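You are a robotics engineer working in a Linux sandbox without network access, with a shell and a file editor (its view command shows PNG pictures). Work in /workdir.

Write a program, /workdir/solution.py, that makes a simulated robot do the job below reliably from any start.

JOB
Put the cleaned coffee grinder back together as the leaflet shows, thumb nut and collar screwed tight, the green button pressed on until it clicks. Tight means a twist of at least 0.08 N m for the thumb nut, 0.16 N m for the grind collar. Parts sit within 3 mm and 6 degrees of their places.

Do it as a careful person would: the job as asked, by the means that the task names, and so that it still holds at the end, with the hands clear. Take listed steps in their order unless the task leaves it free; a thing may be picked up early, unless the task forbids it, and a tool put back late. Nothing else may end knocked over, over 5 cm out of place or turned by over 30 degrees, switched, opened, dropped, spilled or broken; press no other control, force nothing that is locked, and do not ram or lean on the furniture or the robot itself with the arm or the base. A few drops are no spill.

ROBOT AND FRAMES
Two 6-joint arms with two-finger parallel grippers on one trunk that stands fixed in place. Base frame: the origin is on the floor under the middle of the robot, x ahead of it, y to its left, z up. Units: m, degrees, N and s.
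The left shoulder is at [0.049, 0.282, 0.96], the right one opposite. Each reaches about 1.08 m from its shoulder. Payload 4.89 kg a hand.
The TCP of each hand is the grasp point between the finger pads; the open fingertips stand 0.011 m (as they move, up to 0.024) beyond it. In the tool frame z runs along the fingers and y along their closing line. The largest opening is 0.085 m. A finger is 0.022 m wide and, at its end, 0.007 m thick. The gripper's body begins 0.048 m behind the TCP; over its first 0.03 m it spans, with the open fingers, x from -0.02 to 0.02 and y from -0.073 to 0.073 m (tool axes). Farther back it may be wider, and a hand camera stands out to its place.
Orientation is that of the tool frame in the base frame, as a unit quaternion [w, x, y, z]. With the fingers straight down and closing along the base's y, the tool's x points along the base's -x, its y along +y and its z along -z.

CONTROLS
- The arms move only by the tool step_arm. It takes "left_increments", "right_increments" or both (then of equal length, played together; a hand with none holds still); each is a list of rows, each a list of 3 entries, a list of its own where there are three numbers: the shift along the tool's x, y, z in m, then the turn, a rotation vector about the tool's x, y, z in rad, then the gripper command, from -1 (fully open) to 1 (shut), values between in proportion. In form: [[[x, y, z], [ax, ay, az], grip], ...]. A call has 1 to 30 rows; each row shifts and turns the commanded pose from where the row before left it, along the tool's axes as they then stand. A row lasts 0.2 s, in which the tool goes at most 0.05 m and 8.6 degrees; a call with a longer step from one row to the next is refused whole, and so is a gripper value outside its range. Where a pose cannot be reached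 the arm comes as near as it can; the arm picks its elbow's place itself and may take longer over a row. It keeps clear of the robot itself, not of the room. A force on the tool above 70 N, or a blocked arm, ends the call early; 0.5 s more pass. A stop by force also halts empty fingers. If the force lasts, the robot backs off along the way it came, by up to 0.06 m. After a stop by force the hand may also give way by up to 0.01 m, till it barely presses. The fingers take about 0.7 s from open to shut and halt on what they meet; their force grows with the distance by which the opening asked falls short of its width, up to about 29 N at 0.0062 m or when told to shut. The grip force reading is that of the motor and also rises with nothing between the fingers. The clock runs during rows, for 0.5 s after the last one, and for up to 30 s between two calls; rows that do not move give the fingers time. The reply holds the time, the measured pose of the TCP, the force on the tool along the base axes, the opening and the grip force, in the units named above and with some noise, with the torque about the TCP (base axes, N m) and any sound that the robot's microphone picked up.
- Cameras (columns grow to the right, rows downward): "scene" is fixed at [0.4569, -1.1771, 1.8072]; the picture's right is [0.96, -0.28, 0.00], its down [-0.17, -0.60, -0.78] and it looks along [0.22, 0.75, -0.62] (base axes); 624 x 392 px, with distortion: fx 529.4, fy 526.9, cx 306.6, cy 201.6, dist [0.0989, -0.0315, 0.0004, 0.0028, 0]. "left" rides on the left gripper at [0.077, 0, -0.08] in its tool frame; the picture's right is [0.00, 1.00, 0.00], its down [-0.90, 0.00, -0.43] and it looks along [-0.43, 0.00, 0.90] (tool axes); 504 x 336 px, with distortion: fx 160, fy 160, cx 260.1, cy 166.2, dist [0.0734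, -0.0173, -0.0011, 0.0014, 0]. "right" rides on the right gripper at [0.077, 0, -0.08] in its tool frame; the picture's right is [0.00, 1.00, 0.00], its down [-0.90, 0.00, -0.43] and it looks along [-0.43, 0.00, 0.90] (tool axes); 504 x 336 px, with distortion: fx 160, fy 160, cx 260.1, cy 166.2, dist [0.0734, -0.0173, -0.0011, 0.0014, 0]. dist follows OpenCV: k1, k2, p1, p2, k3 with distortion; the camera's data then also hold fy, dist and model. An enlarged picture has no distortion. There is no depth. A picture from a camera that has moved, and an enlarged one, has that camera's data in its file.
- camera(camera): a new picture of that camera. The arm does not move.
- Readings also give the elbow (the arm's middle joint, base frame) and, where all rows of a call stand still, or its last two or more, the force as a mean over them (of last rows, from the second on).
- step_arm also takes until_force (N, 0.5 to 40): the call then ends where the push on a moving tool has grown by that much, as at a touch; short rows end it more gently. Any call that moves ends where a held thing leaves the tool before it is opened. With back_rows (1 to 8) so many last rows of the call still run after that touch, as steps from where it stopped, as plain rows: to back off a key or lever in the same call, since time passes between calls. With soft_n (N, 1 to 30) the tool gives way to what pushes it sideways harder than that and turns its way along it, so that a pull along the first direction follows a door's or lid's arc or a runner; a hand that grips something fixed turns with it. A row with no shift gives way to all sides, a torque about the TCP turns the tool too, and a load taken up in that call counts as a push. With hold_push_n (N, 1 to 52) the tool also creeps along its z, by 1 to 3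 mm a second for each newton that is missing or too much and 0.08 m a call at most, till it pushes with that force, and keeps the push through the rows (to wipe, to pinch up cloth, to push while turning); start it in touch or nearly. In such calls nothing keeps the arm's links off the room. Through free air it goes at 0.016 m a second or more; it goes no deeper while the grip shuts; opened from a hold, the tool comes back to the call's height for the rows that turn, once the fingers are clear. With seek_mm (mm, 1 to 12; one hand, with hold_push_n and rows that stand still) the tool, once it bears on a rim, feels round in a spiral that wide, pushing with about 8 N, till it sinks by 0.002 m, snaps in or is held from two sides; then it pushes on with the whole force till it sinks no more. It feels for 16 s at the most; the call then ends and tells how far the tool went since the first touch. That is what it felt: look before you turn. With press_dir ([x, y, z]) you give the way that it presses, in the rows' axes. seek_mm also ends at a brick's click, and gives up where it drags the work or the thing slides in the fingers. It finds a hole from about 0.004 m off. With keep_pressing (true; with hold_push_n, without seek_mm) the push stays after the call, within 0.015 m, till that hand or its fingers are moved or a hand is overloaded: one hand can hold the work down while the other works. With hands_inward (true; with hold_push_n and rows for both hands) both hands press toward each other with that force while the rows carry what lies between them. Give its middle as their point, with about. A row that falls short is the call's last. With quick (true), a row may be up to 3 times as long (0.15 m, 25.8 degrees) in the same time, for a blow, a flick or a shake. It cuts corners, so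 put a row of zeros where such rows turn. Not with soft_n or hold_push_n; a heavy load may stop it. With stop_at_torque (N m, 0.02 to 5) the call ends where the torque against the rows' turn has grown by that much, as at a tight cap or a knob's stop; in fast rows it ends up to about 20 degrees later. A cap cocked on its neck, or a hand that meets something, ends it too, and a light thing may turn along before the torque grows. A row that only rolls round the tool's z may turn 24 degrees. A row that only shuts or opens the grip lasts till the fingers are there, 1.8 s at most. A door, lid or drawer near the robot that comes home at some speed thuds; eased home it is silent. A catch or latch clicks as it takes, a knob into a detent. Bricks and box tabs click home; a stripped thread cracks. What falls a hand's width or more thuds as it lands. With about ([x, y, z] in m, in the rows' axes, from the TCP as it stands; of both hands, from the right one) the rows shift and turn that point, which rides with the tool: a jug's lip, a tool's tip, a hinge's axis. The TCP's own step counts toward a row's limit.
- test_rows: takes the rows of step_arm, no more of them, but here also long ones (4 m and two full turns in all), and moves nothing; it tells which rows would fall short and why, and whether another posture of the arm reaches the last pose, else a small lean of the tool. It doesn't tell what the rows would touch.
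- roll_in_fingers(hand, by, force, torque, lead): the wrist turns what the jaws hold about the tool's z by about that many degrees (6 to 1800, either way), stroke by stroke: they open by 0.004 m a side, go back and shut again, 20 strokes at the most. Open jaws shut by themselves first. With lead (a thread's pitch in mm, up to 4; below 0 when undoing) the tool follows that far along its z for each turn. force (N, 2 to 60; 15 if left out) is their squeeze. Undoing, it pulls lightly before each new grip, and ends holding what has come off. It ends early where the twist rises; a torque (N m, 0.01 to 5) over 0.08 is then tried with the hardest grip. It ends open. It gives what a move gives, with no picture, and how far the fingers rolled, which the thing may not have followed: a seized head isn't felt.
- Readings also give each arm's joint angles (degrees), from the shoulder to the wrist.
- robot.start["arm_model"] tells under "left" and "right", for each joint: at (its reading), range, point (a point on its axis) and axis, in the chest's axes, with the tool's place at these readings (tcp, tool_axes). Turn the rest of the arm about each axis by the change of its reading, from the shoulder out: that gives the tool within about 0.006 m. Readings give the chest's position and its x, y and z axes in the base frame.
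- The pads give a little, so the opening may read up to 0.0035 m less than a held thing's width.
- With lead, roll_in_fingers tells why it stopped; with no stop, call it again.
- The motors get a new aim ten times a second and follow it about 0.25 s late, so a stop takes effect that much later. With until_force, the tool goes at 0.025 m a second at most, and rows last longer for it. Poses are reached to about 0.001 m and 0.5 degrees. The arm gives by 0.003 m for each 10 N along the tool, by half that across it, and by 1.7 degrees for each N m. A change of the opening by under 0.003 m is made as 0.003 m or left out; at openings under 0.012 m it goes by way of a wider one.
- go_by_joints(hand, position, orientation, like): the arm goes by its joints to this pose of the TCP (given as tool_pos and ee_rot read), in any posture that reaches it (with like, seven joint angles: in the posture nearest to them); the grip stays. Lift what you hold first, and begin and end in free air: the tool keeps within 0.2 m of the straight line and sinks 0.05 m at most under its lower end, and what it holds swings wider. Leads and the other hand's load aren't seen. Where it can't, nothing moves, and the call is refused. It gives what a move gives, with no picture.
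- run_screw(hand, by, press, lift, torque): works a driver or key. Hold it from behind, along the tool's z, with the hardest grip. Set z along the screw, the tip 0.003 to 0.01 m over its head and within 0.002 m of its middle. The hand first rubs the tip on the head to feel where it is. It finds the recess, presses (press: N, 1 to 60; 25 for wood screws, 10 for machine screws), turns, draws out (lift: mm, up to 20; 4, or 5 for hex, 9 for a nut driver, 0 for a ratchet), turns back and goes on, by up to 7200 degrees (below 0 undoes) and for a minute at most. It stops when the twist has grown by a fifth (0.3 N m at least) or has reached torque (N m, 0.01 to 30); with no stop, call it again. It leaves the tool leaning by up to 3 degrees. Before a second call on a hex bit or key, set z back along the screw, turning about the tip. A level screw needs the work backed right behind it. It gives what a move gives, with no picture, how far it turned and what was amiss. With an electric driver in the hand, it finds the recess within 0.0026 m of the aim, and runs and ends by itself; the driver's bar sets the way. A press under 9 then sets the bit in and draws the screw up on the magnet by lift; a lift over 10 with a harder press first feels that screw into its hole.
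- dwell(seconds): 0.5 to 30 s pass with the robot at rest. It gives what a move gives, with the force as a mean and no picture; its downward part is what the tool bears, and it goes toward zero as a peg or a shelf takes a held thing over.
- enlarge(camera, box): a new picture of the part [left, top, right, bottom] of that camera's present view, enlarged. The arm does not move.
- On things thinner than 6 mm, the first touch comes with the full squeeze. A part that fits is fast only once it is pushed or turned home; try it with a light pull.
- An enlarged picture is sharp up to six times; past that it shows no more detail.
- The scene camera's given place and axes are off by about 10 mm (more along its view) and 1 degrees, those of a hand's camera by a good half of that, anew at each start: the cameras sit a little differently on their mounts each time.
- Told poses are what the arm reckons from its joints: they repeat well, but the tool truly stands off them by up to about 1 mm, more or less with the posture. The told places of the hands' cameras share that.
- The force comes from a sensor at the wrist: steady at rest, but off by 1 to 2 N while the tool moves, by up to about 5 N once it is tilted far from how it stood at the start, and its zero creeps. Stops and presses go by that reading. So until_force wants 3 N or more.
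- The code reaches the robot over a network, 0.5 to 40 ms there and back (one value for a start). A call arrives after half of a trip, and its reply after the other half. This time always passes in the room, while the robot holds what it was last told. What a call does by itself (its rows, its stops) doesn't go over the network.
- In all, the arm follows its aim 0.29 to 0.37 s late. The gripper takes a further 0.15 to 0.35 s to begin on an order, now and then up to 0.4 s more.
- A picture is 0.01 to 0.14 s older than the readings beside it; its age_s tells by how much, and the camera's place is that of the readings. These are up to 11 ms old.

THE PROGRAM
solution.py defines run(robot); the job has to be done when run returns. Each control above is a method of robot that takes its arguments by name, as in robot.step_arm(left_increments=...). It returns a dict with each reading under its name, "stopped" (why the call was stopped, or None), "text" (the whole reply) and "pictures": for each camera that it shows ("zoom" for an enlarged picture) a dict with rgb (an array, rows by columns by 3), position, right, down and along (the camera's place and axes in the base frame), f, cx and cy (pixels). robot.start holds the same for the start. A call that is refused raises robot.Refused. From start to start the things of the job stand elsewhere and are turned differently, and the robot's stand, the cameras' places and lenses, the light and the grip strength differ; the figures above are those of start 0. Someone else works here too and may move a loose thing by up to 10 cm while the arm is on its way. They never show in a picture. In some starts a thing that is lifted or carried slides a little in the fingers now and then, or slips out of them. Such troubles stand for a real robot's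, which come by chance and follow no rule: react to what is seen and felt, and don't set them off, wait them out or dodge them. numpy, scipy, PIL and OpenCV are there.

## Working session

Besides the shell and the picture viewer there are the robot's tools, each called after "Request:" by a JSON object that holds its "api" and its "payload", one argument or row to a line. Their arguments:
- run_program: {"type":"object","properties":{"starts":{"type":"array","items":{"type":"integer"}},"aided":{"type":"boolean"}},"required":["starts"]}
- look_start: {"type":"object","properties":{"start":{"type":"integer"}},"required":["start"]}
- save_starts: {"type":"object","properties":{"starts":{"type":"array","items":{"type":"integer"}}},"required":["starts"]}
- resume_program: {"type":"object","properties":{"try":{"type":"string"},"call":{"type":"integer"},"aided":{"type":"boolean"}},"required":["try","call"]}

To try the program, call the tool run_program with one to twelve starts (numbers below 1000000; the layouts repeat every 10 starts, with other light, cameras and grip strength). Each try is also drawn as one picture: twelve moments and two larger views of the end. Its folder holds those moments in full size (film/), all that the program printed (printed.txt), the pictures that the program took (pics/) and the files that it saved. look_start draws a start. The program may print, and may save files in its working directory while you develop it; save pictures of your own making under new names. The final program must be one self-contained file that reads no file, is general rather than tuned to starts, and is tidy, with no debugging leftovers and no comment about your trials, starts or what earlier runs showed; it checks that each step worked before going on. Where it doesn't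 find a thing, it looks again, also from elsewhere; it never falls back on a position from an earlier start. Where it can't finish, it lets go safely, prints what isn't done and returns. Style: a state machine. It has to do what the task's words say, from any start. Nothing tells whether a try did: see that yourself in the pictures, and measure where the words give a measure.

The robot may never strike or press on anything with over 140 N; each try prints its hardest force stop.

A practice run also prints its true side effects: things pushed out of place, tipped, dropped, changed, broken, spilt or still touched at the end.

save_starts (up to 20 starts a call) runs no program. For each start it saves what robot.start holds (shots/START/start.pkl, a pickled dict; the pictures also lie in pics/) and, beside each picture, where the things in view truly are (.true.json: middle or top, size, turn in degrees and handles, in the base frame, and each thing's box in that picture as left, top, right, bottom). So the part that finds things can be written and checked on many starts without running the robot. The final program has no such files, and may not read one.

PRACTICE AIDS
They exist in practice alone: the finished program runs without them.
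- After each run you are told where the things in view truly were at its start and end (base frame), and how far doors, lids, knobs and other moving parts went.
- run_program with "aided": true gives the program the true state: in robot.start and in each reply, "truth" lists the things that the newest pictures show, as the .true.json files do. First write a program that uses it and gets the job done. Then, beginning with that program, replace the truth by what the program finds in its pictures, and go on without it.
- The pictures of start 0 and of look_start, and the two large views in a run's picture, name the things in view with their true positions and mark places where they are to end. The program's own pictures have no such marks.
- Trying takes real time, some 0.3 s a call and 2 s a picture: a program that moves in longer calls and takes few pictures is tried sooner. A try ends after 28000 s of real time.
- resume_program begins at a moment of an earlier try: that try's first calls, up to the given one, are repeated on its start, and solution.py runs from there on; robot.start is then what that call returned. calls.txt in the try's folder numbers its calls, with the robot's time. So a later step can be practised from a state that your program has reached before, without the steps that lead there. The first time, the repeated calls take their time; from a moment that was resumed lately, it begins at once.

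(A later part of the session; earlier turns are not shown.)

```bash
cd /workdir && cat src/60_job*
```

```text
# ---------------------------------------------------------------- the job

# Where the hands look from, one after the other: distance ahead, distance to either side, lean.
STANCES = ((0.72, 0.28, 15), (0.62, 0.45, 5), (0.8, 0.19, 15), (0.6, 0.2, 10))
MOST_VISITS = 9


class State(Enum):
    CALIBRATE = auto()
    SURVEY = auto()
    SEARCH = auto()
    MAKE_ROOM = auto()
    PLAN = auto()
    APPROACH = auto()
    GRASP = auto()
    CARRY = auto()
    SET_DOWN = auto()
    ALIGN = auto()
    SLIDE_IN = auto()
    SEAT = auto()
    RELEASE = auto()
    CHECK = auto()
    NUDGE = auto()
    PRESS = auto()
    SCREW = auto()
    RECOVER = auto()
    FINISH = auto()
    GIVE_UP = auto()
    DONE = auto()


class Trouble(Exception):
    """A step did not go as planned."""


class Assembly:
    """The state machine. Each state is the method of its name, which returns the next state."""

    def __init__(self, robot):
        self.robot = robot
        self.arms = [Arm(robot, "left"), Arm(robot, "right")]
        self.room, self.middle = Room(), 0.0
        self.part = self.move = self.load = self.target = None
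        self.troubled = False   # something has gone wrong since the last survey
        self.felt = False       # the part was felt to come to rest on its seat
        self.fast = False       # it has been pressed or screwed home
        self.turned = 0         # how far it has been screwed down
        self.visits = Counter()

    def run(self, state=State.CALIBRATE):
        while state is not State.DONE:
            self.visits[state, self.part] += 1
            if self.visits[state, self.part] > MOST_VISITS:
                state = State.GIVE_UP
            state = self.attempt(getattr(self, state.name.lower())) or State.RECOVER

    def attempt(self, action):
        """What the action returns, or None if it runs into trouble."""
        try:
            return action()
        except (Trouble, self.robot.Refused) as trouble:
            print(f"{self.part.name if self.part else 'grinder'}: {trouble}")
            return None

    # -- helpers

    @property
    def arm(self):
        return self.move.arm

    @property
    def arms_by_choice(self):
        return sorted(self.arms, key=lambda arm: arm is not self.arm)

    @property
    def station(self):
        part, move = self.part, self.move
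        return loose_station(part, move.grip, move.spot, False) if move.spot else self.room.seat_station(part, move.grip)

    @property
    def goal(self):
        """The tool's pose with the held part at its target."""
        return self.target @ self.load.frame.inverse()

    @property
    def shortfall(self):
        """From the target to the held part, in the grinder's axes and in mm."""
        return ((self.arm.pose @ self.load.frame).p - self.target.p) @ self.room.grinder.R / MM

    def near_seat(self, frame):
        return np.linalg.norm(frame.p - self.room.seat(self.part).p) < 0.04

    def travel(self, arm, goal, wary=False):
        """Takes the hand to a pose. It feels its way among the loose parts, and over the last stretch if wary."""
        load = self.load if self.load and arm is self.arm else None
        planner = Planner(arm, self.room)
        start = planner.way_out(arm.pose, arm.opening, load)
        if np.linalg.norm(start.p - arm.pose.p) > MM:
            print(" way out", (start.p - arm.pose.p) / MM)  #D
            arm.go(start, 0.005, until_force=8)
        way = planner.route(start, goal, arm.opening, load)
        if way is None:
            raise Trouble("there is no free way for the arm")
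        brisk = way[:-1] if wary else way
        high = max((i + 1 for i, pose in enumerate(brisk) if pose.p[2] > planner.floor(arm.opening, load) - 0.02), default=0)
        stopped = high and arm.follow(way[:high], rest=2)
        stopped = stopped or way[high:] and arm.follow(way[high:], rest=2, until_force=10)
        if load:
            self.feel_load()
        if stopped:
            raise Trouble(stopped)

    def park(self, keep=None):
        for arm in self.arms:
            goal = Frame(np.array([0.48, 0.5 * arm.outward, 1.2]), tool_axes(15 * arm.outward, 0))
            if arm is not keep and np.linalg.norm(goal.p - arm.pose.p) > 0.02:
                self.travel(arm, goal)

    def take_stance(self, state):
        ahead, aside, lean = STANCES[(self.visits[state, self.part] - 1) % len(STANCES)]
        if any(arm.pose.p[2] < 1.18 for arm in self.arms) and self.room.grinder:
            self.park()
        goals = {arm: Frame(np.array([ahead, self.middle + aside * arm.outward, 1.19]), tool_axes(0, lean))
                 for arm in self.arms}
        for arm in sorted(goals, key=lambda arm: (arm.pose.p[1] - goals[arm].p[1]) * arm.outward):
            if np.linalg.norm(goals[arm].p - arm.pose.p) > 0.05:
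                arm.go(goals[arm], TRAVEL_STEP, rest=2)
            if arm.grip > -1:
                arm.set_fingers(FULL_OPENING)

    def feel_load(self):
        if not self.arm.holding:
            raise Trouble("it slipped out of the fingers")

    def look_at(self, arm, part, frame, radius=None):
        return arm.look(frame.out(UP * part.height / 2), radius or 1.3 * part.radius + 0.02, self.room.solids(part))

    def look_for(self, parts, views, places):
        """Takes a closer look at the likeliest spots in each arm's views, and notes the parts found there."""
        loose, tries = self.room.loose, Counter()
        seen = [(score, arm, part, frame) for arm, view in views for part in parts
                for score, frame in sightings(view, part, places, 2 * MM) if score > SIGHTING_SCORE]
        for _, arm, part, frame in sorted(seen, key=lambda sighting: -sighting[0]):
            vacant = all(np.linalg.norm(frame.p - loose[other].p) > max(part.radius, other.radius) for other in loose)
            if vacant and part not in loose and tries[part] < 4:
                tries[part] += 1
                frame = locate_standing(self.look_at(arm, part, frame), part, frame)
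                if frame:
                    loose[part] = frame

    def see_load(self):
        """Measures how the part sits in the fingers. Returns whether it has stayed where it was."""
        part, before = self.part, self.load.frame
        self.load.squash = 0.9 * max(1 - self.arm.opening / (2 * part.radius), 0) * bool(self.move.grip.squash)
        view = self.arm.look_in_hand(before.out(UP * part.height / 2), 1.3 * part.radius + 0.016)
        frame, quality = locate_in_fingers(view, self.load)
        change = before.inverse() @ frame
        print(" in hand", (frame.p - before.p) / MM, round(change.tilt, 1), round(quality, 2))  #D
        if quality < 0.8 * FAIR_FIT:
            raise Trouble("it is not seen in the fingers")
        self.load.frame = frame
        return bool(np.linalg.norm(change.p) < 3 * MM and change.tilt < 3)

    def step_round(self, centre):
        """Takes the hand round a point, for a second look at it."""
        arm = self.arm
        poses = [arm.pose.swung(centre, angle).shifted(rise * UP) for angle in (60, -60, 30, -30, 0) for rise in (0.02, 0.005)]
        self.travel(arm, poses[(Planner(arm, self.room).costs(*stack(poses), arm.opening) < 4).argmax()])

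    def choose_target(self):
        """Picks the spin at which the held part is best put down. Returns whether there is one."""
        arm, station, grasp = self.arm, self.station, self.load.frame.inverse()
        planner, targets = Planner(arm, self.room), spins(station.frame, SPINS)
        costs = planner.station_costs(station, self.move.grip, grasp)
        costs += [abs(planner.yaw_change(arm.pose, target @ grasp)) / 600 for target in targets]
        if station.keyed:
            costs[SPINS % 180 != 0] = np.inf
        self.target = targets[costs.argmin()]
        return np.isfinite(costs.min())

    def choose_spot(self):
        """Picks a bare spot for the held part, other than the last one tried."""
        tried = self.move.spot
        for self.move.spot in self.room.free_spots(self.part):
            if not (tried and np.linalg.norm(tried.p - self.move.spot.p) < 0.1) and self.choose_target():
                return
        raise Trouble("there is no bare spot for it")

    def lower_and_let_go(self, depth):
        arm = self.arm
        arm.shift(-depth * UP, 0.003, until_force=4)
        self.load = None
        arm.set_fingers(self.move.grip.wide)
        arm.shift(loose_station(self.part, self.move.grip, None, False).track[-1], 0.01)

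    def carry_aside(self):
        self.choose_spot()
        self.travel(self.arm, self.goal.shifted(self.station.track[-1]))

    def see_grinder(self, arm):
        """Measures the grinder's place anew from where the hand is."""
        room = self.room
        blockers = [part.solid(frame) for part, frame in room.loose.items()]
        if self.load:
            blockers.append(self.load.solid(arm.pose))
        seat = room.seat(self.part).p
        views = [arm.look((seat + room.grinder.out((0.02, 0, 0.12))) / 2, 0.12, blockers),
                 arm.look(seat, self.part.radius + 0.025, blockers)]
        frame, _ = best_shift(views, room.edges, room.grinder, level_shifts(6 * MM, 0.5 * MM), 0.5 * MM)
        frame, quality = fit_edges(views, room.edges, frame, (3, 3, 0.5, 0, 0, 2))
        print(" grinder", (frame.p - room.grinder.p) / MM, round(frame.yaw - room.grinder.yaw, 2), round(quality, 2))  #D
        if quality < FAIR_FIT:
            raise Trouble("the grinder is not where it was")
        room.grinder = frame

    # -- states

    def calibrate(self):
        views = [View(picture, told_camera(picture)) for picture in self.robot.start["pictures"].values()]
        near = spot_red_housing(views, COUNTER_HEIGHT)
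        self.middle = 0 if near is None else near[1]
        self.take_stance(State.CALIBRATE)
        return State.SURVEY if all([arm.calibrate() for arm in self.arms]) else State.CALIBRATE

    def survey(self):
        room = self.room
        self.take_stance(State.SURVEY)
        wide = [arm.look() for arm in self.arms]
        near = spot_red_housing(wide, COUNTER_HEIGHT)
        if near is None:
            return State.SURVEY
        grinder = find_grinder([arm.look(near + 0.1 * UP, 0.18) for arm in self.arms], near, room.edges, room.grinder)
        if not grinder:
            return State.SURVEY
        print("grinder", grinder.p / MM, grinder.yaw)  #D
        room.grinder, self.middle, self.troubled = grinder, grinder.p[1], False
        room.leaflet, room.wall = room.leaflet or find_leaflet(wide, grinder), room.wall or find_wall(wide, grinder)
        del self.visits[State.SURVEY, self.part], self.visits[State.SEARCH, self.part]
        return State.SEARCH

    def search(self):
        room, stances = self.room, self.visits[State.SEARCH, self.part]
        self.take_stance(State.SEARCH)
        known, room.loose = room.loose, room.loose if stances > 1 else {}
        tiles = [(arm, arm.look(np.array([x, arm.pose.p[1] + y, room.counter]), 0.16, room.solids()))
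                 for arm in self.arms for x in (0.66, 0.93) for y in (-0.17, 0.17)]
        self.look_for(room.missing, tiles, room.places((0.8, self.middle), 0.35, 0.75))
        room.loose = {**known, **room.loose}
        print("missing", [p.name for p in room.missing])  #D
        if room.missing and stances < len(STANCES):
            return State.SEARCH
        return State.PLAN if self.part else State.MAKE_ROOM

    def make_room(self):
        room = self.room
        move = plan_slide(room, self.arms)
        if not move.arm or self.visits[State.MAKE_ROOM, self.part] > 3:
            return State.PLAN
        arm, hold = move.arm, room.grinder @ move.grasp
        print(" slide", arm.side, (move.spot.p - room.grinder.p) / MM, move.spot.yaw - room.grinder.yaw, move.cost)  #D
        self.park(arm)
        arm.set_fingers(move.grip.wide)
        self.travel(arm, hold.shifted(SLIDE_HOVER * UP))
        if not arm.go(hold, 0.005, until_force=6):
            arm.set_fingers(0)
            arm.bear_on(UP, 11)
            way = [frame @ move.grasp for frame in slide(room.grinder, move.spot, 28)]
            arm.bear_on(UP, 11, [frame @ hold.inverse() @ arm.pose for frame in way], rest=2)
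            print(" dragged", (arm.pose.p - way[-1].p) / MM, arm.force, self.robot.truth.get("grinder body"))  #D
            arm.bear_on(-UP, 3, rest=12, soft_n=1)
            print(" settled", (arm.pose.p - way[-1].p) / MM, tool_angles(arm.pose), arm.force, self.robot.truth.get("grinder body"))  #D
            arm.set_fingers(move.grip.wide)
            room.grinder = move.spot
        arm.shift(SLIDE_HOVER * UP, 0.008)
        return State.SURVEY

    def plan(self):
        room = self.room
        if room.fitted == LEAFLET_ORDER:
            return State.FINISH
        self.part = LEAFLET_ORDER[len(room.fitted)]
        if self.troubled:
            return State.SURVEY
        if self.part not in room.loose:
            return State.SEARCH
        self.move = plan_move(room, self.arms, self.part)
        if not self.move.arm:
            raise Trouble("no hand can take it to its seat")
        print("====", self.part.name, self.arm.side, tool_angles(room.loose[self.part] @ self.move.grasp), self.move.grip.width, round(self.move.cost, 2), self.move.spot and self.move.spot.p)  #D
        return State.APPROACH

    def approach(self):
        arm, part, move, room = self.arm, self.part, self.move, self.room
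        before = room.loose[part]
        self.park(arm)
        arm.set_fingers(move.grip.wide)
        self.travel(arm, (before @ move.grasp).shifted(loose_station(part, move.grip, before, True).track[-1]))
        frame = locate_standing(self.look_at(arm, part, before), part, before)
        if not frame and self.near_seat(before):
            return State.CHECK
        if not frame:
            del room.loose[part]
            self.look_for([part], [(arm, self.look_at(arm, part, before, 0.15))], room.places(before.p, 0.13, 0.13))
            return State.PLAN
        room.loose[part] = frame
        moved = np.linalg.norm(frame.p - before.p) > 5 * MM or abs(wrap(frame.yaw - before.yaw)) > 4
        return State.PLAN if moved else State.GRASP

    def grasp(self):
        arm, part, grip = self.arm, self.part, self.move.grip
        frame = self.room.loose[part]
        goal, hover = frame @ self.move.grasp, loose_station(part, grip, frame, True).track[-1]
        arm.go(goal, 0.005, goal.shifted(hover), rest=1, until_force=6)
        if np.linalg.norm(arm.pose.p - goal.p) > 3 * MM:
            arm.go(goal.shifted(hover), 0.01)
            raise Trouble("the hand met something on its way down")
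        if grip.height < 1 and frame.p[2] < self.room.counter + 3 * MM:
            growth = fingertip_reach(grip.width * MM) - fingertip_reach(grip.wide)
            arm.shift(-(growth + 4 * MM) * UP, MM, until_force=3)
            print(" counter", (arm.pose.p - goal.p) / MM, arm.force)  #D
            arm.shift(-growth * arm.pose.R[2, 2] * UP)
        arm.set_fingers(*np.linspace(grip.width + grip.squash + 3, grip.width, 5) * MM if grip.squash else [0])
        print(" width", arm.opening, arm.read("grasp_force"), arm.force, (arm.pose.p - goal.p) / MM)  #D
        load, self.felt = Load(part, arm.pose.inverse() @ frame), False
        caught = arm.holding and arm.opening < grip.slack - 4 * MM
        stuck = caught and arm.shift(hover, 0.005, rest=1, until_force=10) and arm.holding
        self.fast = bool(stuck and not part.pitch)
        if stuck or not caught or not arm.holding:
            self.room.misses[grip, self.move.lean] += 1
            arm.set_fingers(grip.wide)
            arm.go(goal.shifted(hover), 0.01, rest=2)
            return State.PLAN if not (stuck and self.near_seat(frame)) else State.SCREW if part.pitch else State.CHECK
        self.turned = 0
        self.load = load
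        del self.room.loose[part]
        return State.CARRY

    def carry(self):
        arm = self.arm
        if not self.choose_target():
            raise Trouble("it cannot be put down as it is held")
        hover = self.goal.shifted(self.station.track[-1])
        self.travel(arm, hover if self.move.spot else Planner(arm, self.room).vantage(hover, arm.opening, self.load))
        return State.SET_DOWN if self.move.spot else State.ALIGN

    def set_down(self):
        arm = self.arm
        unmoved = self.attempt(self.see_load)
        if unmoved is False:
            return State.CARRY
        if arm.go(self.goal.shifted(5 * MM * UP), 0.004, until_force=4) and unmoved:
            raise Trouble("something stands on the spot meant for it")
        self.room.loose[self.part] = self.target
        self.lower_and_let_go(0.012)
        return State.PLAN

    def align(self):
        before = self.room.grinder
        self.see_grinder(self.arm)
        self.target = self.room.grinder @ before.inverse() @ self.target
        if not self.see_load():
            return State.CARRY
        self.travel(self.arm, self.goal.shifted(self.station.track[-1]), wary=True)
        return State.SLIDE_IN if self.part is CUP else State.SEAT

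    def slide_in(self):
        """Slides the cup between the rails until it touches the housing, then back to its place."""
        arm, front = self.arm, self.room.grinder.R[:, 0]
        hover, start = arm.pose, self.goal.shifted((CUP_SLIDE * front + 2 * UP) * MM)
        if not arm.go(start, 0.003, until_force=5):
            arm.go(start.shifted(-(CUP_SLIDE + 7) * MM * front), 0.0015, start, until_force=4)
            print(" in", self.shortfall)  #D
            self.feel_load()
            if self.shortfall[0] < 0:
                arm.shift(3 * MM * front, rest=1)
                self.felt = bool(arm.shift(-6 * MM * UP, 0.001, until_force=4))
                print(" down", self.shortfall)  #D
                return State.RELEASE
            arm.go(start, 0.003, until_force=8)
        arm.go(hover, 0.005, until_force=8)
        return State.CARRY

    def seat(self):
        """Lowers the part until it rests, or as far as the fingers can follow it."""
        arm, part, release = self.arm, self.part, self.move.grip.release
        rest, width, hover = release + part.proud, arm.opening, self.goal.shifted(self.station.track[-1])
        limit = rest + (9 if release else 2.5)
        touched = arm.go(self.goal.shifted((release or rest - 4) * MM * UP), 0.003 if part is GUARD else 0.002, hover, until_force=5)
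        print(" down", self.shortfall, arm.force)  #D
        if self.shortfall[2] > limit and arm.holding:
            arm.bear_on(-UP, 6, seek_mm=3)
            print(" sought", self.shortfall, arm.force)  #D
        kept = arm.holding and abs(arm.opening - width) < 4 * MM
        if self.shortfall[2] < limit or not kept:
            self.felt = bool(touched and kept and not release)
            return State.RELEASE
        if arm.shift((hover.p - arm.pose.p) * UP, 0.004, until_force=15):
            return State.RELEASE
        if self.station.keyed:
            tries = self.visits[State.SEAT, part]
            self.load.frame = spins(self.load.frame, [4 * tries * (-1) ** tries])[0]
        return State.CARRY

    def release(self):
        arm, part = self.arm, self.part
        away = self.goal.shifted(self.station.track[2])
        self.load, self.room.loose[part] = None, self.room.seat(part).shifted(part.proud * MM * UP)
        arm.set_fingers(self.move.grip.slack)
        arm.shift(max(away.p[2] - arm.pose.p[2], 0) * UP, 0.008, rest=2)
        return State.CHECK

    def check(self):
        """Looks whether the part sits in its place, if need be from two sides."""
        part, room, views = self.part, self.room, []
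        for again in (False, True):
            if again:
                self.step_round(room.seat(part).p)
                self.see_grinder(self.arm)
            place = room.seat(part).shifted((0 if self.fast else part.proud) * MM * UP)
            views.append(self.look_at(self.arm, part, place))
            frame, quality = locate_on_seat(views, part, place, FAIR_FIT if self.felt else GOOD_FIT)
            print(" sits", place.into(frame.p) / MM, round(frame.tilt, 1), round(quality, 2), self.felt)  #D
            if quality > FAIR_FIT and np.linalg.norm(frame.p - place.p) < 3 * MM and frame.tilt < 5:
                if part.proud and not self.fast:
                    return State.SCREW if part.pitch else State.PRESS
                room.fitted += (part,)
                del room.loose[part]
                return State.PLAN
        room.loose[part] = frame
        if quality < FAIR_FIT:
            del room.loose[part]
            raise Trouble("it is not on its seat")
        return State.NUDGE if self.move.grip.squash and self.visits[State.NUDGE, part] < 3 else State.PLAN

    def nudge(self):
        """Presses lightly on a soft part that lies cocked on its seat, with a fingertip on either side."""
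        arm, part, move = self.arm, self.part, self.move
        hover, touch = arm.pose, self.room.seat(part).shifted(part.height * UP) @ move.grasp
        arm.set_fingers(move.grip.width * MM)
        arm.shift((touch.p - hover.p - 2 * MM) * UP, 0.002, until_force=5)
        print(" nudge", (arm.pose.p - touch.p)[2] / MM, arm.force)  #D
        arm.go(hover, 0.008)
        arm.set_fingers(move.grip.slack)
        return State.CHECK

    def press(self):
        """Presses the button on with the shut fingertips, harder and harder until it clicks."""
        arm, pose = plan_press(self.room, self.arms_by_choice, self.part)
        if not arm:
            raise Trouble("no hand can press it")
        print(" press with", arm.side, tool_angles(pose))  #D
        self.move.arm = arm
        self.park(arm)
        arm.set_fingers(0)
        self.travel(arm, pose.shifted(0.015 * UP))
        arm.sounds = ""
        arm.go(pose.shifted(-4 * MM * UP), 0.003, until_force=4)
        for force in (18, 28, 40, 52):
            arm.bear_on(-UP, force)
            print(" press", (arm.pose.p - pose.p) / MM, arm.force)  #D
            self.fast = self.felt = "snap" in arm.sounds or "click" in arm.sounds
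            if self.fast:
                break
        arm.go(pose.shifted(TOUCH_HOVER * UP), 0.008)
        arm.set_fingers(self.move.grip.slack)
        return State.CHECK if self.fast else State.PLAN

    def screw(self):
        """Turns the part down its thread, stroke by stroke, until it is tight."""
        part, room, slack = self.part, self.room, self.move.grip.slack
        arm, stroke = plan_stroke(room, self.arms_by_choice, part)
        if not arm:
            raise Trouble("no hand can turn it")
        self.move.arm, before = arm, room.grinder
        print(" stroke", arm.side, len(stroke), tool_angles(stroke[0]))  #D
        self.park(arm)
        arm.set_fingers(slack)
        self.travel(arm, stroke[0].shifted(0.035 * UP))
        self.see_grinder(arm)
        axis, stroke = room.grinder.p, [frame.shifted(-before.p) for frame in stroke]
        if arm.go(stroke[0].shifted(axis), 0.005, until_force=6):
            raise Trouble("the hand met something on its way down")
        needed, sweep = 360 * part.proud / part.pitch, (len(stroke) - 1) * TURN_STEP
        most = max(needed, self.turned) + 1000
        while self.turned < most and not self.fast:
            arm.set_fingers(0)
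            start, step = arm.pose, TURN_STEP if self.turned + sweep < needed - 150 else TURN_STEP / 2
            stopped = arm.follow([start.swung(axis, -angle).shifted(-(0.3 + part.pitch * angle / 360) * MM * UP)
                                  for angle in np.arange(step, sweep + 1, step)], stop_at_torque=part.torque + 0.04)
            done = (tool_angles(start)[0] - tool_angles(arm.pose)[0] + 20) % 360 - 20
            self.turned, strain = self.turned + done, arm.force
            print(" turned", round(self.turned), arm.force, arm.read("wrist_torque")[2], arm.opening)  #D
            arm.set_fingers(slack)
            axis = axis + (strain - arm.force) * (1, 1, 0) * ARM_GIVE / 2
            arm.follow([frame.shifted(axis) for frame in stroke[max(0, round(done / TURN_STEP))::-1]], rest=1)
            self.fast = self.felt = bool(stopped and self.tighten(axis))
        room.grinder = Frame(axis, room.grinder.R)
        arm.shift(0.035 * UP, 0.008, rest=2)
        return State.CHECK if self.fast else State.PLAN

    def tighten(self, axis):
        """Turns on in small steps. Returns whether the twist has risen well over that asked for."""
        arm, enough = self.arm, 1.5 * self.part.torque + 0.08
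        start, idle = arm.pose, arm.steady_twist(axis)
        arm.set_fingers(0)
        for _ in range(30):
            arm.follow([arm.pose.swung(axis, -0.8)], rest=2)
            print(round(arm.twist(axis) - idle, 2), end=" ")  #D
            tight = arm.twist(axis) - idle > enough and arm.steady_twist(axis) - idle > enough - 0.03
            if tight:
                break
        arm.set_fingers(self.move.grip.slack)
        if not tight:
            arm.go(start, rest=1)
        return tight

    def recover(self):
        """Has what is held put aside, and then everything looked over anew."""
        self.troubled = True
        if not self.load:
            return State.SURVEY
        self.arm.follow([], rest=4)
        if self.arm.holding:
            self.choose_spot()
            return State.CARRY
        if not self.move.spot and np.hypot(*self.shortfall[:2]) < 15:
            return State.RELEASE
        self.load = None
        return State.SURVEY

    def give_up(self):
        if self.load:
            self.attempt(self.carry_aside)
            self.attempt(lambda: self.lower_and_let_go(self.arm.pose.p[2] - self.room.counter))
        return State.FINISH

    def finish(self):
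        if self.room.grinder:
            self.attempt(self.park)
        left = [part.name for part in LEAFLET_ORDER if part not in self.room.fitted]
        print(f"Not done: still to be fitted are {', '.join(left)}." if left else "The grinder is put together.")
        return State.DONE


def run(robot):
    Assembly(robot).run()
```

```bash
cd /workdir && cat src/10_base* src/20_solids* src/25_parts*
```

```text
"""Puts the coffee grinder together in the order of its leaflet.

The hand cameras are calibrated on the fingers, the counter is surveyed, and then a
state machine takes each part through: plan, approach, grasp, carry, align, seat, check.
Lengths are in metres, angles in degrees; tables of dimensions are in millimetres.
"""
import itertools
from collections import Counter
from dataclasses import dataclass, field, replace
from enum import Enum, auto

import cv2
import numpy as np
from scipy.optimize import least_squares
from scipy.spatial.transform import Rotation

MM = 1e-3
UP = np.array([0.0, 0.0, 1.0])
COUNTER_HEIGHT, COUNTER_DEPTH = 0.822, 0.423
FULL_OPENING = 0.085
SIGHTING_SCORE, FAIR_FIT, CLEAR_FIT, GOOD_FIT = 0.15, 0.45, 0.6, 0.86
TRAVEL_STEP, TURN_STEP = 0.04, 7.5
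LEANS = (0, -10, 10, -20, 20, -30, 30, -40, 40)
SPINS = np.arange(0, 360, TURN_STEP)
ARM_GIVE, MODEL_ERROR = 0.15 * MM, 0.3 * MM


# ---------------------------------------------------------------- geometry

def unit(v):
    return v / np.maximum(np.linalg.norm(v, axis=-1, keepdims=True), 1e-12)


def wrap(angle, period=360.0):
    return (angle + period / 2) % period - period / 2


def heading(v):
    return np.degrees(np.arctan2(v[..., 1], v[..., 0]))


def turn(axis, angle):
    """Rotation matrix, or a stack of them, about a coordinate axis."""
    vector = np.radians(np.asarray(angle, float))[..., None] * np.eye(3)["xyz".index(axis)]
    return Rotation.from_rotvec(vector).as_matrix()


def tool_axes(yaw, lean):
    """Fingers down, tipped by `lean` about their level closing line to point towards `yaw`."""
    return turn("z", yaw) @ turn("y", -np.asarray(lean, float)) @ np.diag([-1.0, 1.0, -1.0])


@dataclass
class Frame:
    p: np.ndarray = field(default_factory=lambda: np.zeros(3))
    R: np.ndarray = field(default_factory=lambda: np.eye(3))

    def __matmul__(self, other):
        return Frame(self.out(other.p), self.R @ other.R)

    def out(self, points):
        return np.asarray(points) @ self.R.T + self.p

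    def into(self, points):
        return (np.asarray(points) - self.p) @ self.R

    def inverse(self):
        return Frame(-self.p @ self.R, self.R.T)

    def shifted(self, by):
        return Frame(self.p + by, self.R)

    def swung(self, centre, angle):
        """Turned about the vertical through a point."""
        return Frame(centre, turn("z", angle)) @ Frame(-centre) @ self

    def nudged(self, change):
        """Shifted by change[:3] (mm) and turned by change[3:] (degrees), in the outer axes."""
        spin = Rotation.from_rotvec(np.radians(change[3:])).as_matrix()
        return Frame(self.p + change[:3] * MM, spin @ self.R)

    @property
    def yaw(self):
        return float(heading(self.R[:, 0]))

    @property
    def tilt(self):
        return float(np.degrees(np.arccos(np.clip(self.R[2, 2], -1, 1))))


CAMERA_MOUNT = Frame(np.array([0.077, 0.0, -0.08]), turn("y", -25.47) @ turn("z", 90))


def grid(*axes):
    return np.stack(np.meshgrid(*axes, indexing="ij"), -1).reshape(-1, len(axes))


def span(half, step):
    count = int(round(half / step))
    return np.arange(-count, count + 1) * step


def fingertip_reach(opening):
    """How far the fingertips stand beyond the TCP: the fingers swing on a link."""
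    link = 0.05715
    return 0.024 - link + np.sqrt(link ** 2 - (opening / 2 - 0.0058) ** 2)


class Kinematics:
    """Closed-form reach test for one arm in its elbow-up posture."""

    def __init__(self, model, chest):
        point, axis = np.array(model["point"]), np.array(model["axis"])
        self.base = point[0] + chest
        self.sideways = (point - point[0]) @ axis[1]
        in_plane = point - np.outer(self.sideways, axis[1])
        self.upper, self.fore = np.linalg.norm(in_plane[[3, 4]] - in_plane[[1, 3]], axis=1)
        self.wrist, self.hand = np.abs(axis[5:] @ (model["tcp"] - point[5]))

    def solve(self, p, R):
        """For stacks of tool poses: spare reach, pan, roll and the wrist's and elbow's places."""
        z = R[:, :, 2]
        centre = p - self.hand * z
        flat = np.linalg.norm((centre - self.base)[:, :2], axis=1)
        pan = heading(centre - self.base) - np.degrees(np.arcsin(np.clip(self.sideways[6] / flat, -1, 1)))
        ahead, left = turn("z", pan)[:, :, 0], turn("z", pan)[:, :, 1]
        link = unit(np.cross(z, left))
        knuckle = centre - self.wrist * link
        out, rise = ((knuckle - self.base) * ahead).sum(1), knuckle[:, 2] - self.base[2]
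        stretch = np.hypot(out, rise)
        bend = (self.upper ** 2 + stretch ** 2 - self.fore ** 2) / (2 * self.upper * stretch)
        slope = np.arctan2(rise, out) + np.arccos(np.clip(bend, -1, 1))
        elbow = self.base + self.upper * (np.cos(slope)[:, None] * ahead + np.sin(slope)[:, None] * UP)
        forearm_end = knuckle + (self.sideways[4] - self.sideways[5]) * left
        roll = np.degrees(np.arctan2(-(R[:, :, 1] * link).sum(1), -(R[:, :, 0] * link).sum(1)))
        spare = np.minimum(self.upper + self.fore - stretch, stretch - 0.25)
        return spare, pan, roll, (centre, knuckle, forearm_end, elbow)


# ---------------------------------------------------------------- shapes

@dataclass
class Solid:
    """A union of boxes (x0, x1, y0, y1, z0, z1, corner radius) and tubes (r0, r1, z0, z1), in mm."""
    frame: Frame
    boxes: tuple = ()
    tubes: tuple = ()
    margin: float = 0.0

    @property
    def size(self):
        return 1.8 * MM * max(np.abs(piece).max() for piece in (*self.boxes, *self.tubes))

    def distance(self, points):
        x, y, z = np.moveaxis(self.frame.into(points) / MM, -1, 0)
        radius = np.hypot(x, y)
        sections = [(np.maximum(radius - r1, r0 - radius if r0 else -r1), z0, z1) for r0, r1, z0, z1 in self.tubes]
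        for x0, x1, y0, y1, z0, z1, corner in self.boxes:
            flat = corner_distance(np.maximum(x0 - x, x - x1) + corner, np.maximum(y0 - y, y - y1) + corner)
            sections.append((flat - corner, z0, z1))
        gaps = [corner_distance(flat, np.maximum(z0 - z, z - z1)) for flat, z0, z1 in sections]
        return MM * np.min(gaps, 0) - self.margin


def corner_distance(a, b):
    return np.hypot(np.maximum(a, 0), np.maximum(b, 0)) + np.minimum(np.maximum(a, b), 0)


def hand_solid(tool, opening):
    """The fingers and the palm, as far as they can hide something from the hand's camera."""
    half, tip = opening / MM / 2, fingertip_reach(opening) / MM
    boxes = [(-20, 20, -45, 45, -100, -48, 0)]
    for depth, y0, y1, z0, z1 in ((11, half, half + 7, tip - 38, tip), (8, half + 6, half + 14, tip - 40, tip - 6),
                                  (20, half, max(half + 32, 65), -90, tip - 38)):
        boxes += [(-depth, depth, y0, y1, z0, z1, 0), (-depth, depth, -y1, -y0, z0, z1, 0)]
    return Solid(tool, boxes)


def hidden(points, eye, solids, margin=1 * MM):
    """Which points lie behind one of the solids, seen from the eye."""
    steps = np.geomspace(0.04, 0.9, 36)[:, None]
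    along = points[..., None, :] + (eye - points)[..., None, :] * steps
    blocked = np.zeros(points.shape[:-1], bool)
    for solid in solids:
        blocked |= solid.distance(along).min(-1) < margin
    return blocked


# An edge sample is a row: point, tangent, outward direction, radius of its rounding and
# contrast (how the inner side looks against the outer one, as weights for red, green and blue).
POINT, TANGENT, OUTWARD, FILLET, CONTRAST = slice(0, 3), slice(3, 6), slice(6, 9), 9, slice(10, 13)
BRIGHT, DARK, GREY, GREEN, ANY = (-0.6, -0.6, -0.6), (0.6, 0.6, 0.6), (1, 0, -1.3), (1, -1.2, 0.2), (0, 0, 0)


def edge_rows(points, tangent, outward, fillet, contrast):
    rows = np.empty((len(points), 13))
    rows[:, POINT], rows[:, TANGENT], rows[:, OUTWARD] = points * MM, tangent, outward
    rows[:, FILLET], rows[:, CONTRAST] = fillet * MM, contrast
    return rows


def line(a, b, outward, contrast, count=8, fillet=0.0):
    a, b = np.array(a, float), np.array(b, float)
    return edge_rows(np.linspace(a, b, count + 2)[1:-1], unit(b - a), outward, fillet, contrast)


def radial(angle):
    angle = np.radians(angle)
    return np.stack([np.cos(angle), np.sin(angle), 0 * angle], -1)


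def arc(radius, height, start, end, contrast, fillet=0.0, step=5.0, centre=(0, 0)):
    angles = np.arange(start + step / 2, end, step)
    points = radial(angles) * radius + [*centre, height]
    return edge_rows(points, radial(angles + 90), radial(angles), fillet, contrast)


@dataclass(frozen=True)
class Body:
    """A convex body of revolution: its contrast and its profile (radius, height in mm) from the foot up."""
    contrast: tuple
    profile: tuple

    @property
    def faces(self):
        """The normals (outward, upward) of its foot, its flanks and its top, and their distances from the origin."""
        corners = np.array(self.profile, float)
        normals = np.vstack([(0, -1), unit(np.diff(corners, axis=0)[:, ::-1] * (1, -1)), (0, 1)])
        return normals, (normals * np.vstack([corners[0], corners])).sum(1)

    def contains(self, points):
        normals, levels = self.faces
        section = np.stack([np.hypot(points[..., 0], points[..., 1]), points[..., 2]], -1) / MM
        return (section @ normals.T < levels + 0.5).all(-1)

    def outline(self, eye, without):
        """Its outline as the eye sees it, except on the given circles."""
        (normals, levels), near, away, height = self.faces, heading(eye), np.hypot(*eye[:2]) / MM, eye[2] / MM
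        cosines = (levels - normals[:, 1] * height) / np.maximum(normals[:, 0] * away, 1e-6)
        halves = np.degrees(np.arccos(np.clip(cosines, -1, 1)))
        rows = []
        for side, (i, (radius, z)) in itertools.product((-1, 1), enumerate(self.profile)):
            rim = arc(radius, z, *sorted(near + side * halves[i:i + 2]), self.contrast)
            rim[:, OUTWARD] = rim[:, OUTWARD] * normals[i:i + 2, 0].sum() + UP * normals[i:i + 2, 1].sum()
            rows.append(rim[:0] if (radius, z) in without else rim)
            if 0 < halves[i] < 180:
                plane = np.array([radial(near + side * halves[i]), UP])
                a, b = self.profile[i - 1:i + 1] @ plane
                length = np.linalg.norm(np.cross(b - a, unit(eye / MM - a)))
                rows.append(line(a, b, normals[i] @ plane, self.contrast, int(10 * length / radius)))
        return np.vstack(rows)


def pad_edges(opening):
    """Edges of both finger pads in the tool frame: a grey side face and a black gripping face."""
    half, tip = opening / MM / 2, fingertip_reach(opening) / MM
    heel, rows = tip - 37.4, []
    for side in (-1, 1):
        face, inner, outer = side * half, side * (half + 1.46), side * (half + 6.57)
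        rows += [line((11, inner, heel), (11, inner, tip - 4), (0, -side, 0), BRIGHT, 14),
                 line((11, outer, heel), (11, outer, tip - 12), (0, side, 0), BRIGHT, 12),
                 line((11, inner, heel), (11, outer, heel), (0, 0, -1), ANY, 5),
                 line((9.66, inner, tip - 1.34), (9.66, outer, tip - 1.34), UP, ANY, 5),
                 line((-11, face, heel), (-11, face, tip - 4), (-1, 0, 0), DARK, 14),
                 line((-8, face, tip), (8, face, tip), UP, DARK, 10)]
    return np.vstack(rows)


# ---------------------------------------------------------------- the grinder and its parts

@dataclass(frozen=True)
class Grip:
    """A way to hold a part, in mm."""
    width: float        # what the fingers close on
    height: float       # that of the fingers' lowest corner
    offset: float = 0   # from the part's axis to the wall that is pinched
    release: float = 0  # how far over its seat the fingers have to let the part go
    squash: float = 0   # by how much a soft part gives
    cost: float = 0

    @property
    def wide(self):
        return min(FULL_OPENING, (self.width + self.squash + 16) * MM)

    @property
    def slack(self):
        return (self.width + self.squash + 9) * MM


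@dataclass(frozen=True)
class Part:
    """A round part. Its frame lies in the middle of its foot; all sizes are in mm."""
    name: str
    tubes: tuple
    faces: tuple = ()       # circles seen from above: radius, height, contrast
    bodies: tuple = ()      # what makes up its outline
    colours: tuple = ()     # colour, radius, height and half the arc's angle about the near side
    seat: tuple = (0, 0, 0)  # its place in the grinder's frame
    entry: float = 0        # how far over its seat it first meets the grinder
    grips: tuple = ()
    proud: float = 0        # how far over its seat it stands until it is pressed or screwed home
    pitch: float = 0        # of its thread, if it is screwed on
    torque: float = 0       # the twist (N m) at which it counts as tight
    bears: bool = False     # whether later parts are centred on it

    @property
    def radius(self):
        return max(tube[1] for tube in self.tubes) * MM

    @property
    def height(self):
        return max(tube[3] for tube in self.tubes) * MM

    def solid(self, frame):
        return Solid(frame, tubes=self.tubes)

    def edges(self, eye):
        rows = [arc(radius, height, 0, 360, contrast) for radius, height, contrast in self.faces]
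        for body in self.bodies:
            outline = body.outline(eye, [face[:2] for face in self.faces])
            for other in self.bodies:
                if other is not body and other.contrast == body.contrast:
                    points = outline[:, None, POINT]
                    outline = outline[~other.contains(points + unit(eye - points) * span(0.06, 2 * MM)[:, None]).any(1)]
            rows.append(outline)
        return np.vstack(rows)


def drum(contrast, radius, foot, top, rounding=0.0):
    shoulder = ((radius - 0.3 * rounding, top - 0.3 * rounding), (radius - rounding, top)) if rounding else ()
    return Body(contrast, ((radius, foot), (radius, top - rounding), *shoulder))


FINGERTIPS = Grip(0, 0)
BUTTON = Part(
    "green button", tubes=((0, 11, 0, 15),), bodies=(drum(GREEN, 11, 0, 15, 2.5),),
    colours=(("green", 7, 15, 180), ("not green", 19, 8, 180)),
    seat=(121.5, 52, 14), entry=8, grips=(Grip(22, 2.5),), proud=1)
CUP = Part(
    "grounds cup", tubes=((26, 28, 0, 70), (0, 28, 0, 2)), faces=((26.4, 70, DARK), (28, 70, BRIGHT)),
    bodies=(drum(ANY, 28, 1, 70),),
    colours=(("grey", 20, 70, 180), ("black", 23, 70, 180), ("not black", 31, 70, 70), ("wood", 35, 0, 60)),
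    seat=(86, 0, 14), entry=6,
    grips=(Grip(55, 42), Grip(55, 55, cost=0.7), Grip(6, 50, 25, cost=2), Grip(6, 50, -25, cost=2)))
PADDLE = Part(
    "paddle wheel", tubes=((4.3, 21, 0, 8), (4.3, 9, 0, 12)), faces=((4.28, 12, DARK), (9, 12, BRIGHT)),
    bodies=(drum(ANY, 21, 0, 3.5),),
    colours=(("white", 15, 4, 180), ("white", 6.6, 12, 180), ("wood", 28, 2, 180)),
    seat=(0, 0, 150), entry=40, grips=(Grip(41, 0.3, release=17), Grip(18, 8.5, release=2, cost=4)))
CONE = Part(
    "cone burr", tubes=((4.3, 13.5, 0, 8), (4.3, 11.5, 0, 18)), faces=((4.28, 18, DARK), (9, 18, ANY)),
    bodies=(Body(ANY, ((13.4, 0), (12.1, 9), (9, 18))),),
    colours=(("white", 6.6, 18, 180), ("wood", 18, 0, 100), ("wood", 24, 9, 180)),
    seat=(0, 0, 162), entry=28, grips=(Grip(26.5, 0.3, release=6),))
NUT = Part(
    "thumb nut", tubes=((3.3, 9.5, 0, 14),), faces=((3.2, 14, DARK), (9.5, 14, ANY)), bodies=(drum(ANY, 9.5, 0, 14),),
    colours=(("vivid", 6.5, 14, 180), ("not vivid", 18, 7, 180)),
    seat=(0, 0, 180), entry=10, grips=(Grip(19, 2),), proud=6, pitch=1, torque=0.08)
RING = Part(
    "ring burr", tubes=((15.4, 21.5, 0, 26), (15.4, 25, 0, 12)), faces=((15.4, 26, DARK), (19, 26, BRIGHT)),
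    bodies=(drum(DARK, 21.3, 0, 26),),
    colours=(("white", 17.2, 26, 180), ("black", 21.5, 22, 50), ("not white", 9, 26, 180)),
    seat=(0, 0, 158), entry=36, grips=(Grip(42.5, 13),), bears=True)
GASKET = Part(
    "gasket", tubes=((16, 25, 0, 11),), faces=((15.85, 11, ANY), (24.85, 11, ANY)), bodies=(drum(ANY, 24.8, 0, 11),),
    colours=(("orange", 20.5, 11, 180), ("not orange", 33, 5, 180)),
    seat=(0, 0, 179), entry=15, grips=(Grip(36, 0.3, release=7.5, squash=14),), bears=True)
COLLAR = Part(
    "grind collar", tubes=((26, 30, 0, 50),), faces=((26, 50, ANY),), bodies=(drum(ANY, 30, 0, 50),),
    colours=(("black", 26, 50, 180), ("black", 17, 50, 180), ("black", 5, 50, 180), ("black", 27, 15, 60),
             ("not black", 35, 0, 100), ("not black", 35, 50, -100)),
    seat=(0, 0, 150), entry=44, grips=(Grip(60, 26),), proud=4.5, pitch=2, torque=0.16, bears=True)
HOPPER = Part(
    "bean hopper", tubes=((52, 55, 42, 85), (41, 55, 33, 43), (31, 45, 23, 33), (22, 34, 13, 23), (19, 23, 0, 14)),
    faces=((55, 85, ANY), (52, 85, ANY), (22.1, 14, DARK)), bodies=(Body(ANY, ((23, 14), (55, 42), (55, 85))),),
    colours=(("black", 20.3, 14, 180), ("not black", 28, 20, 180), ("not black", 42, 34, 180), ("wood", 54, 60, 180)),
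    seat=(0, 0, 190), entry=10, grips=(Grip(4, 62, 53), Grip(4, 62, -53)), bears=True)
GUARD = Part(
    "finger guard", tubes=((0, 18, 0, 22), (0, 25, 21, 26), (0, 16, 21, 30), (0, 6.5, 0, 55)),
    bodies=(drum(DARK, 18.4, 0, 7), drum(DARK, 21, 7, 10), Body(DARK, ((25, 22), (25, 24), (7, 33))),
            drum(DARK, 6.8, 33, 55, 1.5)),
    colours=(("black", 21, 24, 180), ("black", 12, 27, 180), ("not black", 30, 24, -100), ("not black", 30, 0, 100)),
    seat=(0, 0, 197), entry=78, grips=(Grip(14, 33),))
LID = Part(
    "hopper lid", tubes=((0, 51, 0, 8), (0, 56, 8, 12), (0, 10.5, 0, 29)),
    bodies=(drum(DARK, 50.5, 0, 7), drum(DARK, 55.8, 7.5, 11.3, 1), drum(BRIGHT, 10.5, 27, 29, 1.5)),
    colours=(("black", 50, 11, 180), ("black", 35, 11, 180), ("white", 5, 29, 180), ("not black", 64, 8, 180)),
    seat=(0, 0, 268), entry=8, grips=(Grip(21, 14),))
LEAFLET_ORDER = (BUTTON, CUP, PADDLE, CONE, NUT, RING, GASKET, COLLAR, HOPPER, GUARD, LID)

# The grinder's frame lies on the counter under its shaft, with x towards its front.
GRINDER_BOXES = ((-60, 140, -70, 70, 0, 14, 3), (-55.5, 55.5, -55.5, 55.5, 0, 150, 10), (50, 76, -12, 12, 106, 127, 0),
                 (61, 107, 29.5, 33.5, 0, 20, 0), (61, 107, -33.5, -29.5, 0, 20, 0))
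GRINDER_TUBES = ((22, 25.7, 150, 166), (0, 4, 150, 190))
CHAMBER = Part("burr chamber", tubes=GRINDER_TUBES, grips=(Grip(51, 151.5),))


def rim_edges():
    """The chamber's rim: two arcs of seven straight pieces, with a slot on either side."""
    rows = []
    for middle in (0, 180):
        corners = middle + np.linspace(-77.25, 77.25, 8)
        for a, b in zip(corners, corners[1:]):
            for radius, contrast in ((25.65, BRIGHT), (22.35, DARK)):
                rows.append(line(radial(a) * radius, radial(b) * radius, radial((a + b) / 2), contrast, 6))
        for a, side in ((corners[0], -90), (corners[-1], 90)):
            rows.append(line(radial(a) * 25.65, radial(a) * 22.35, radial(a + side), BRIGHT, 3))
    rows = np.vstack(rows)
    rows[:, POINT] += 166 * MM * UP
    return rows


def housing_edges(eye):
    """The black cap's outline on the far sides, and the red housing's borders on the near ones."""
    rows = []
    for side in (0, 90, 180, 270):
        out, along = radial(side), radial(side + 90)
        corner = ((out + along) * 34.3)[:2]
        for half, height, contrast, sign, limits in ((53.8, 148.7, DARK, -1, (50, 20)), (55.3, 142.3, GREY, 1, (72, 120)),
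                                                     (55.3, 14, BRIGHT, 1, (72, 120))):
            if sign * (eye @ out / MM - limits[0]) > 0:
                middle = out * half + UP * height
                rows.append(line(middle - along * 34.3, middle + along * 34.3, out, contrast, 16))
            if sign * (eye @ radial(side + 45) / MM - limits[1]) > 0:
                rows.append(arc(half - 34.3, height, side + 10, side + 80, contrast, step=10, centre=corner))
    return np.vstack(rows)


def pin_edges(eye):
    pin = np.array(BUTTON.seat, float)
    near = heading(eye - pin * MM)
    rows = [arc(2.8, 22, 0, 360, ANY, step=12, centre=pin[:2])]
    for out in radial(near + np.array([-88, 88])):
        rows.append(line(pin + 4 * out + 2 * UP, pin + 4 * out + 7 * UP, out, BRIGHT, 6))
    return np.vstack(rows)


def plate_edges(eye):
    """The base plate's outline, its rails and the button's pin, as far as the housing leaves them in sight."""
    rows = [pin_edges(eye)]
    for side in (-1, 1):
        for rail in (-31.5, 31.5):
            rows.append(line((62, rail + side * 1.9, 19.7), (106, rail + side * 1.9, 19.7), (0, side, 0), BRIGHT))
        rows.append(line((107, 30 * side, 19.7), (107, 33 * side, 19.7), (1, 0, 0), BRIGHT, 4))
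    corners = np.array([(136, -66, 0), (136, 66, 0), (-56, 66, 0), (-56, -66, 0), (136, -66, 0)])
    for side, a, b in zip((0, 90, 180, 270), corners, corners[1:]):
        height = UP * (4 if (eye / MM - a) @ radial(side) > 4 else 10)
        rows.append(line(a + height, b + height, radial(side), GREY, 24, fillet=4))
    rows = np.vstack(rows)
    return rows[~hidden(rows[:, POINT], eye, [Solid(Frame(), GRINDER_BOXES[1:3])], 3 * MM)]


def grinder_edges(eye):
    return np.vstack([rim_edges(), housing_edges(eye), plate_edges(eye)])


# The leaflet's frame lies in the middle of its lower edge, with x towards the reader.
LEAFLET_HALF_WIDTH, LEAFLET_LENGTH, LEAFLET_LEAN = 210, 300, 28


def leaflet_points(across, along):
    flat = grid([0], across, along) * MM
    return flat @ turn("y", -LEAFLET_LEAN).T


def leaflet_solid(frame):
    board = frame @ Frame(R=turn("y", -LEAFLET_LEAN))
    return Solid(board, ((-170, 0, -LEAFLET_HALF_WIDTH, LEAFLET_HALF_WIDTH, 0, LEAFLET_LENGTH, 0),), margin=8 * MM)
```

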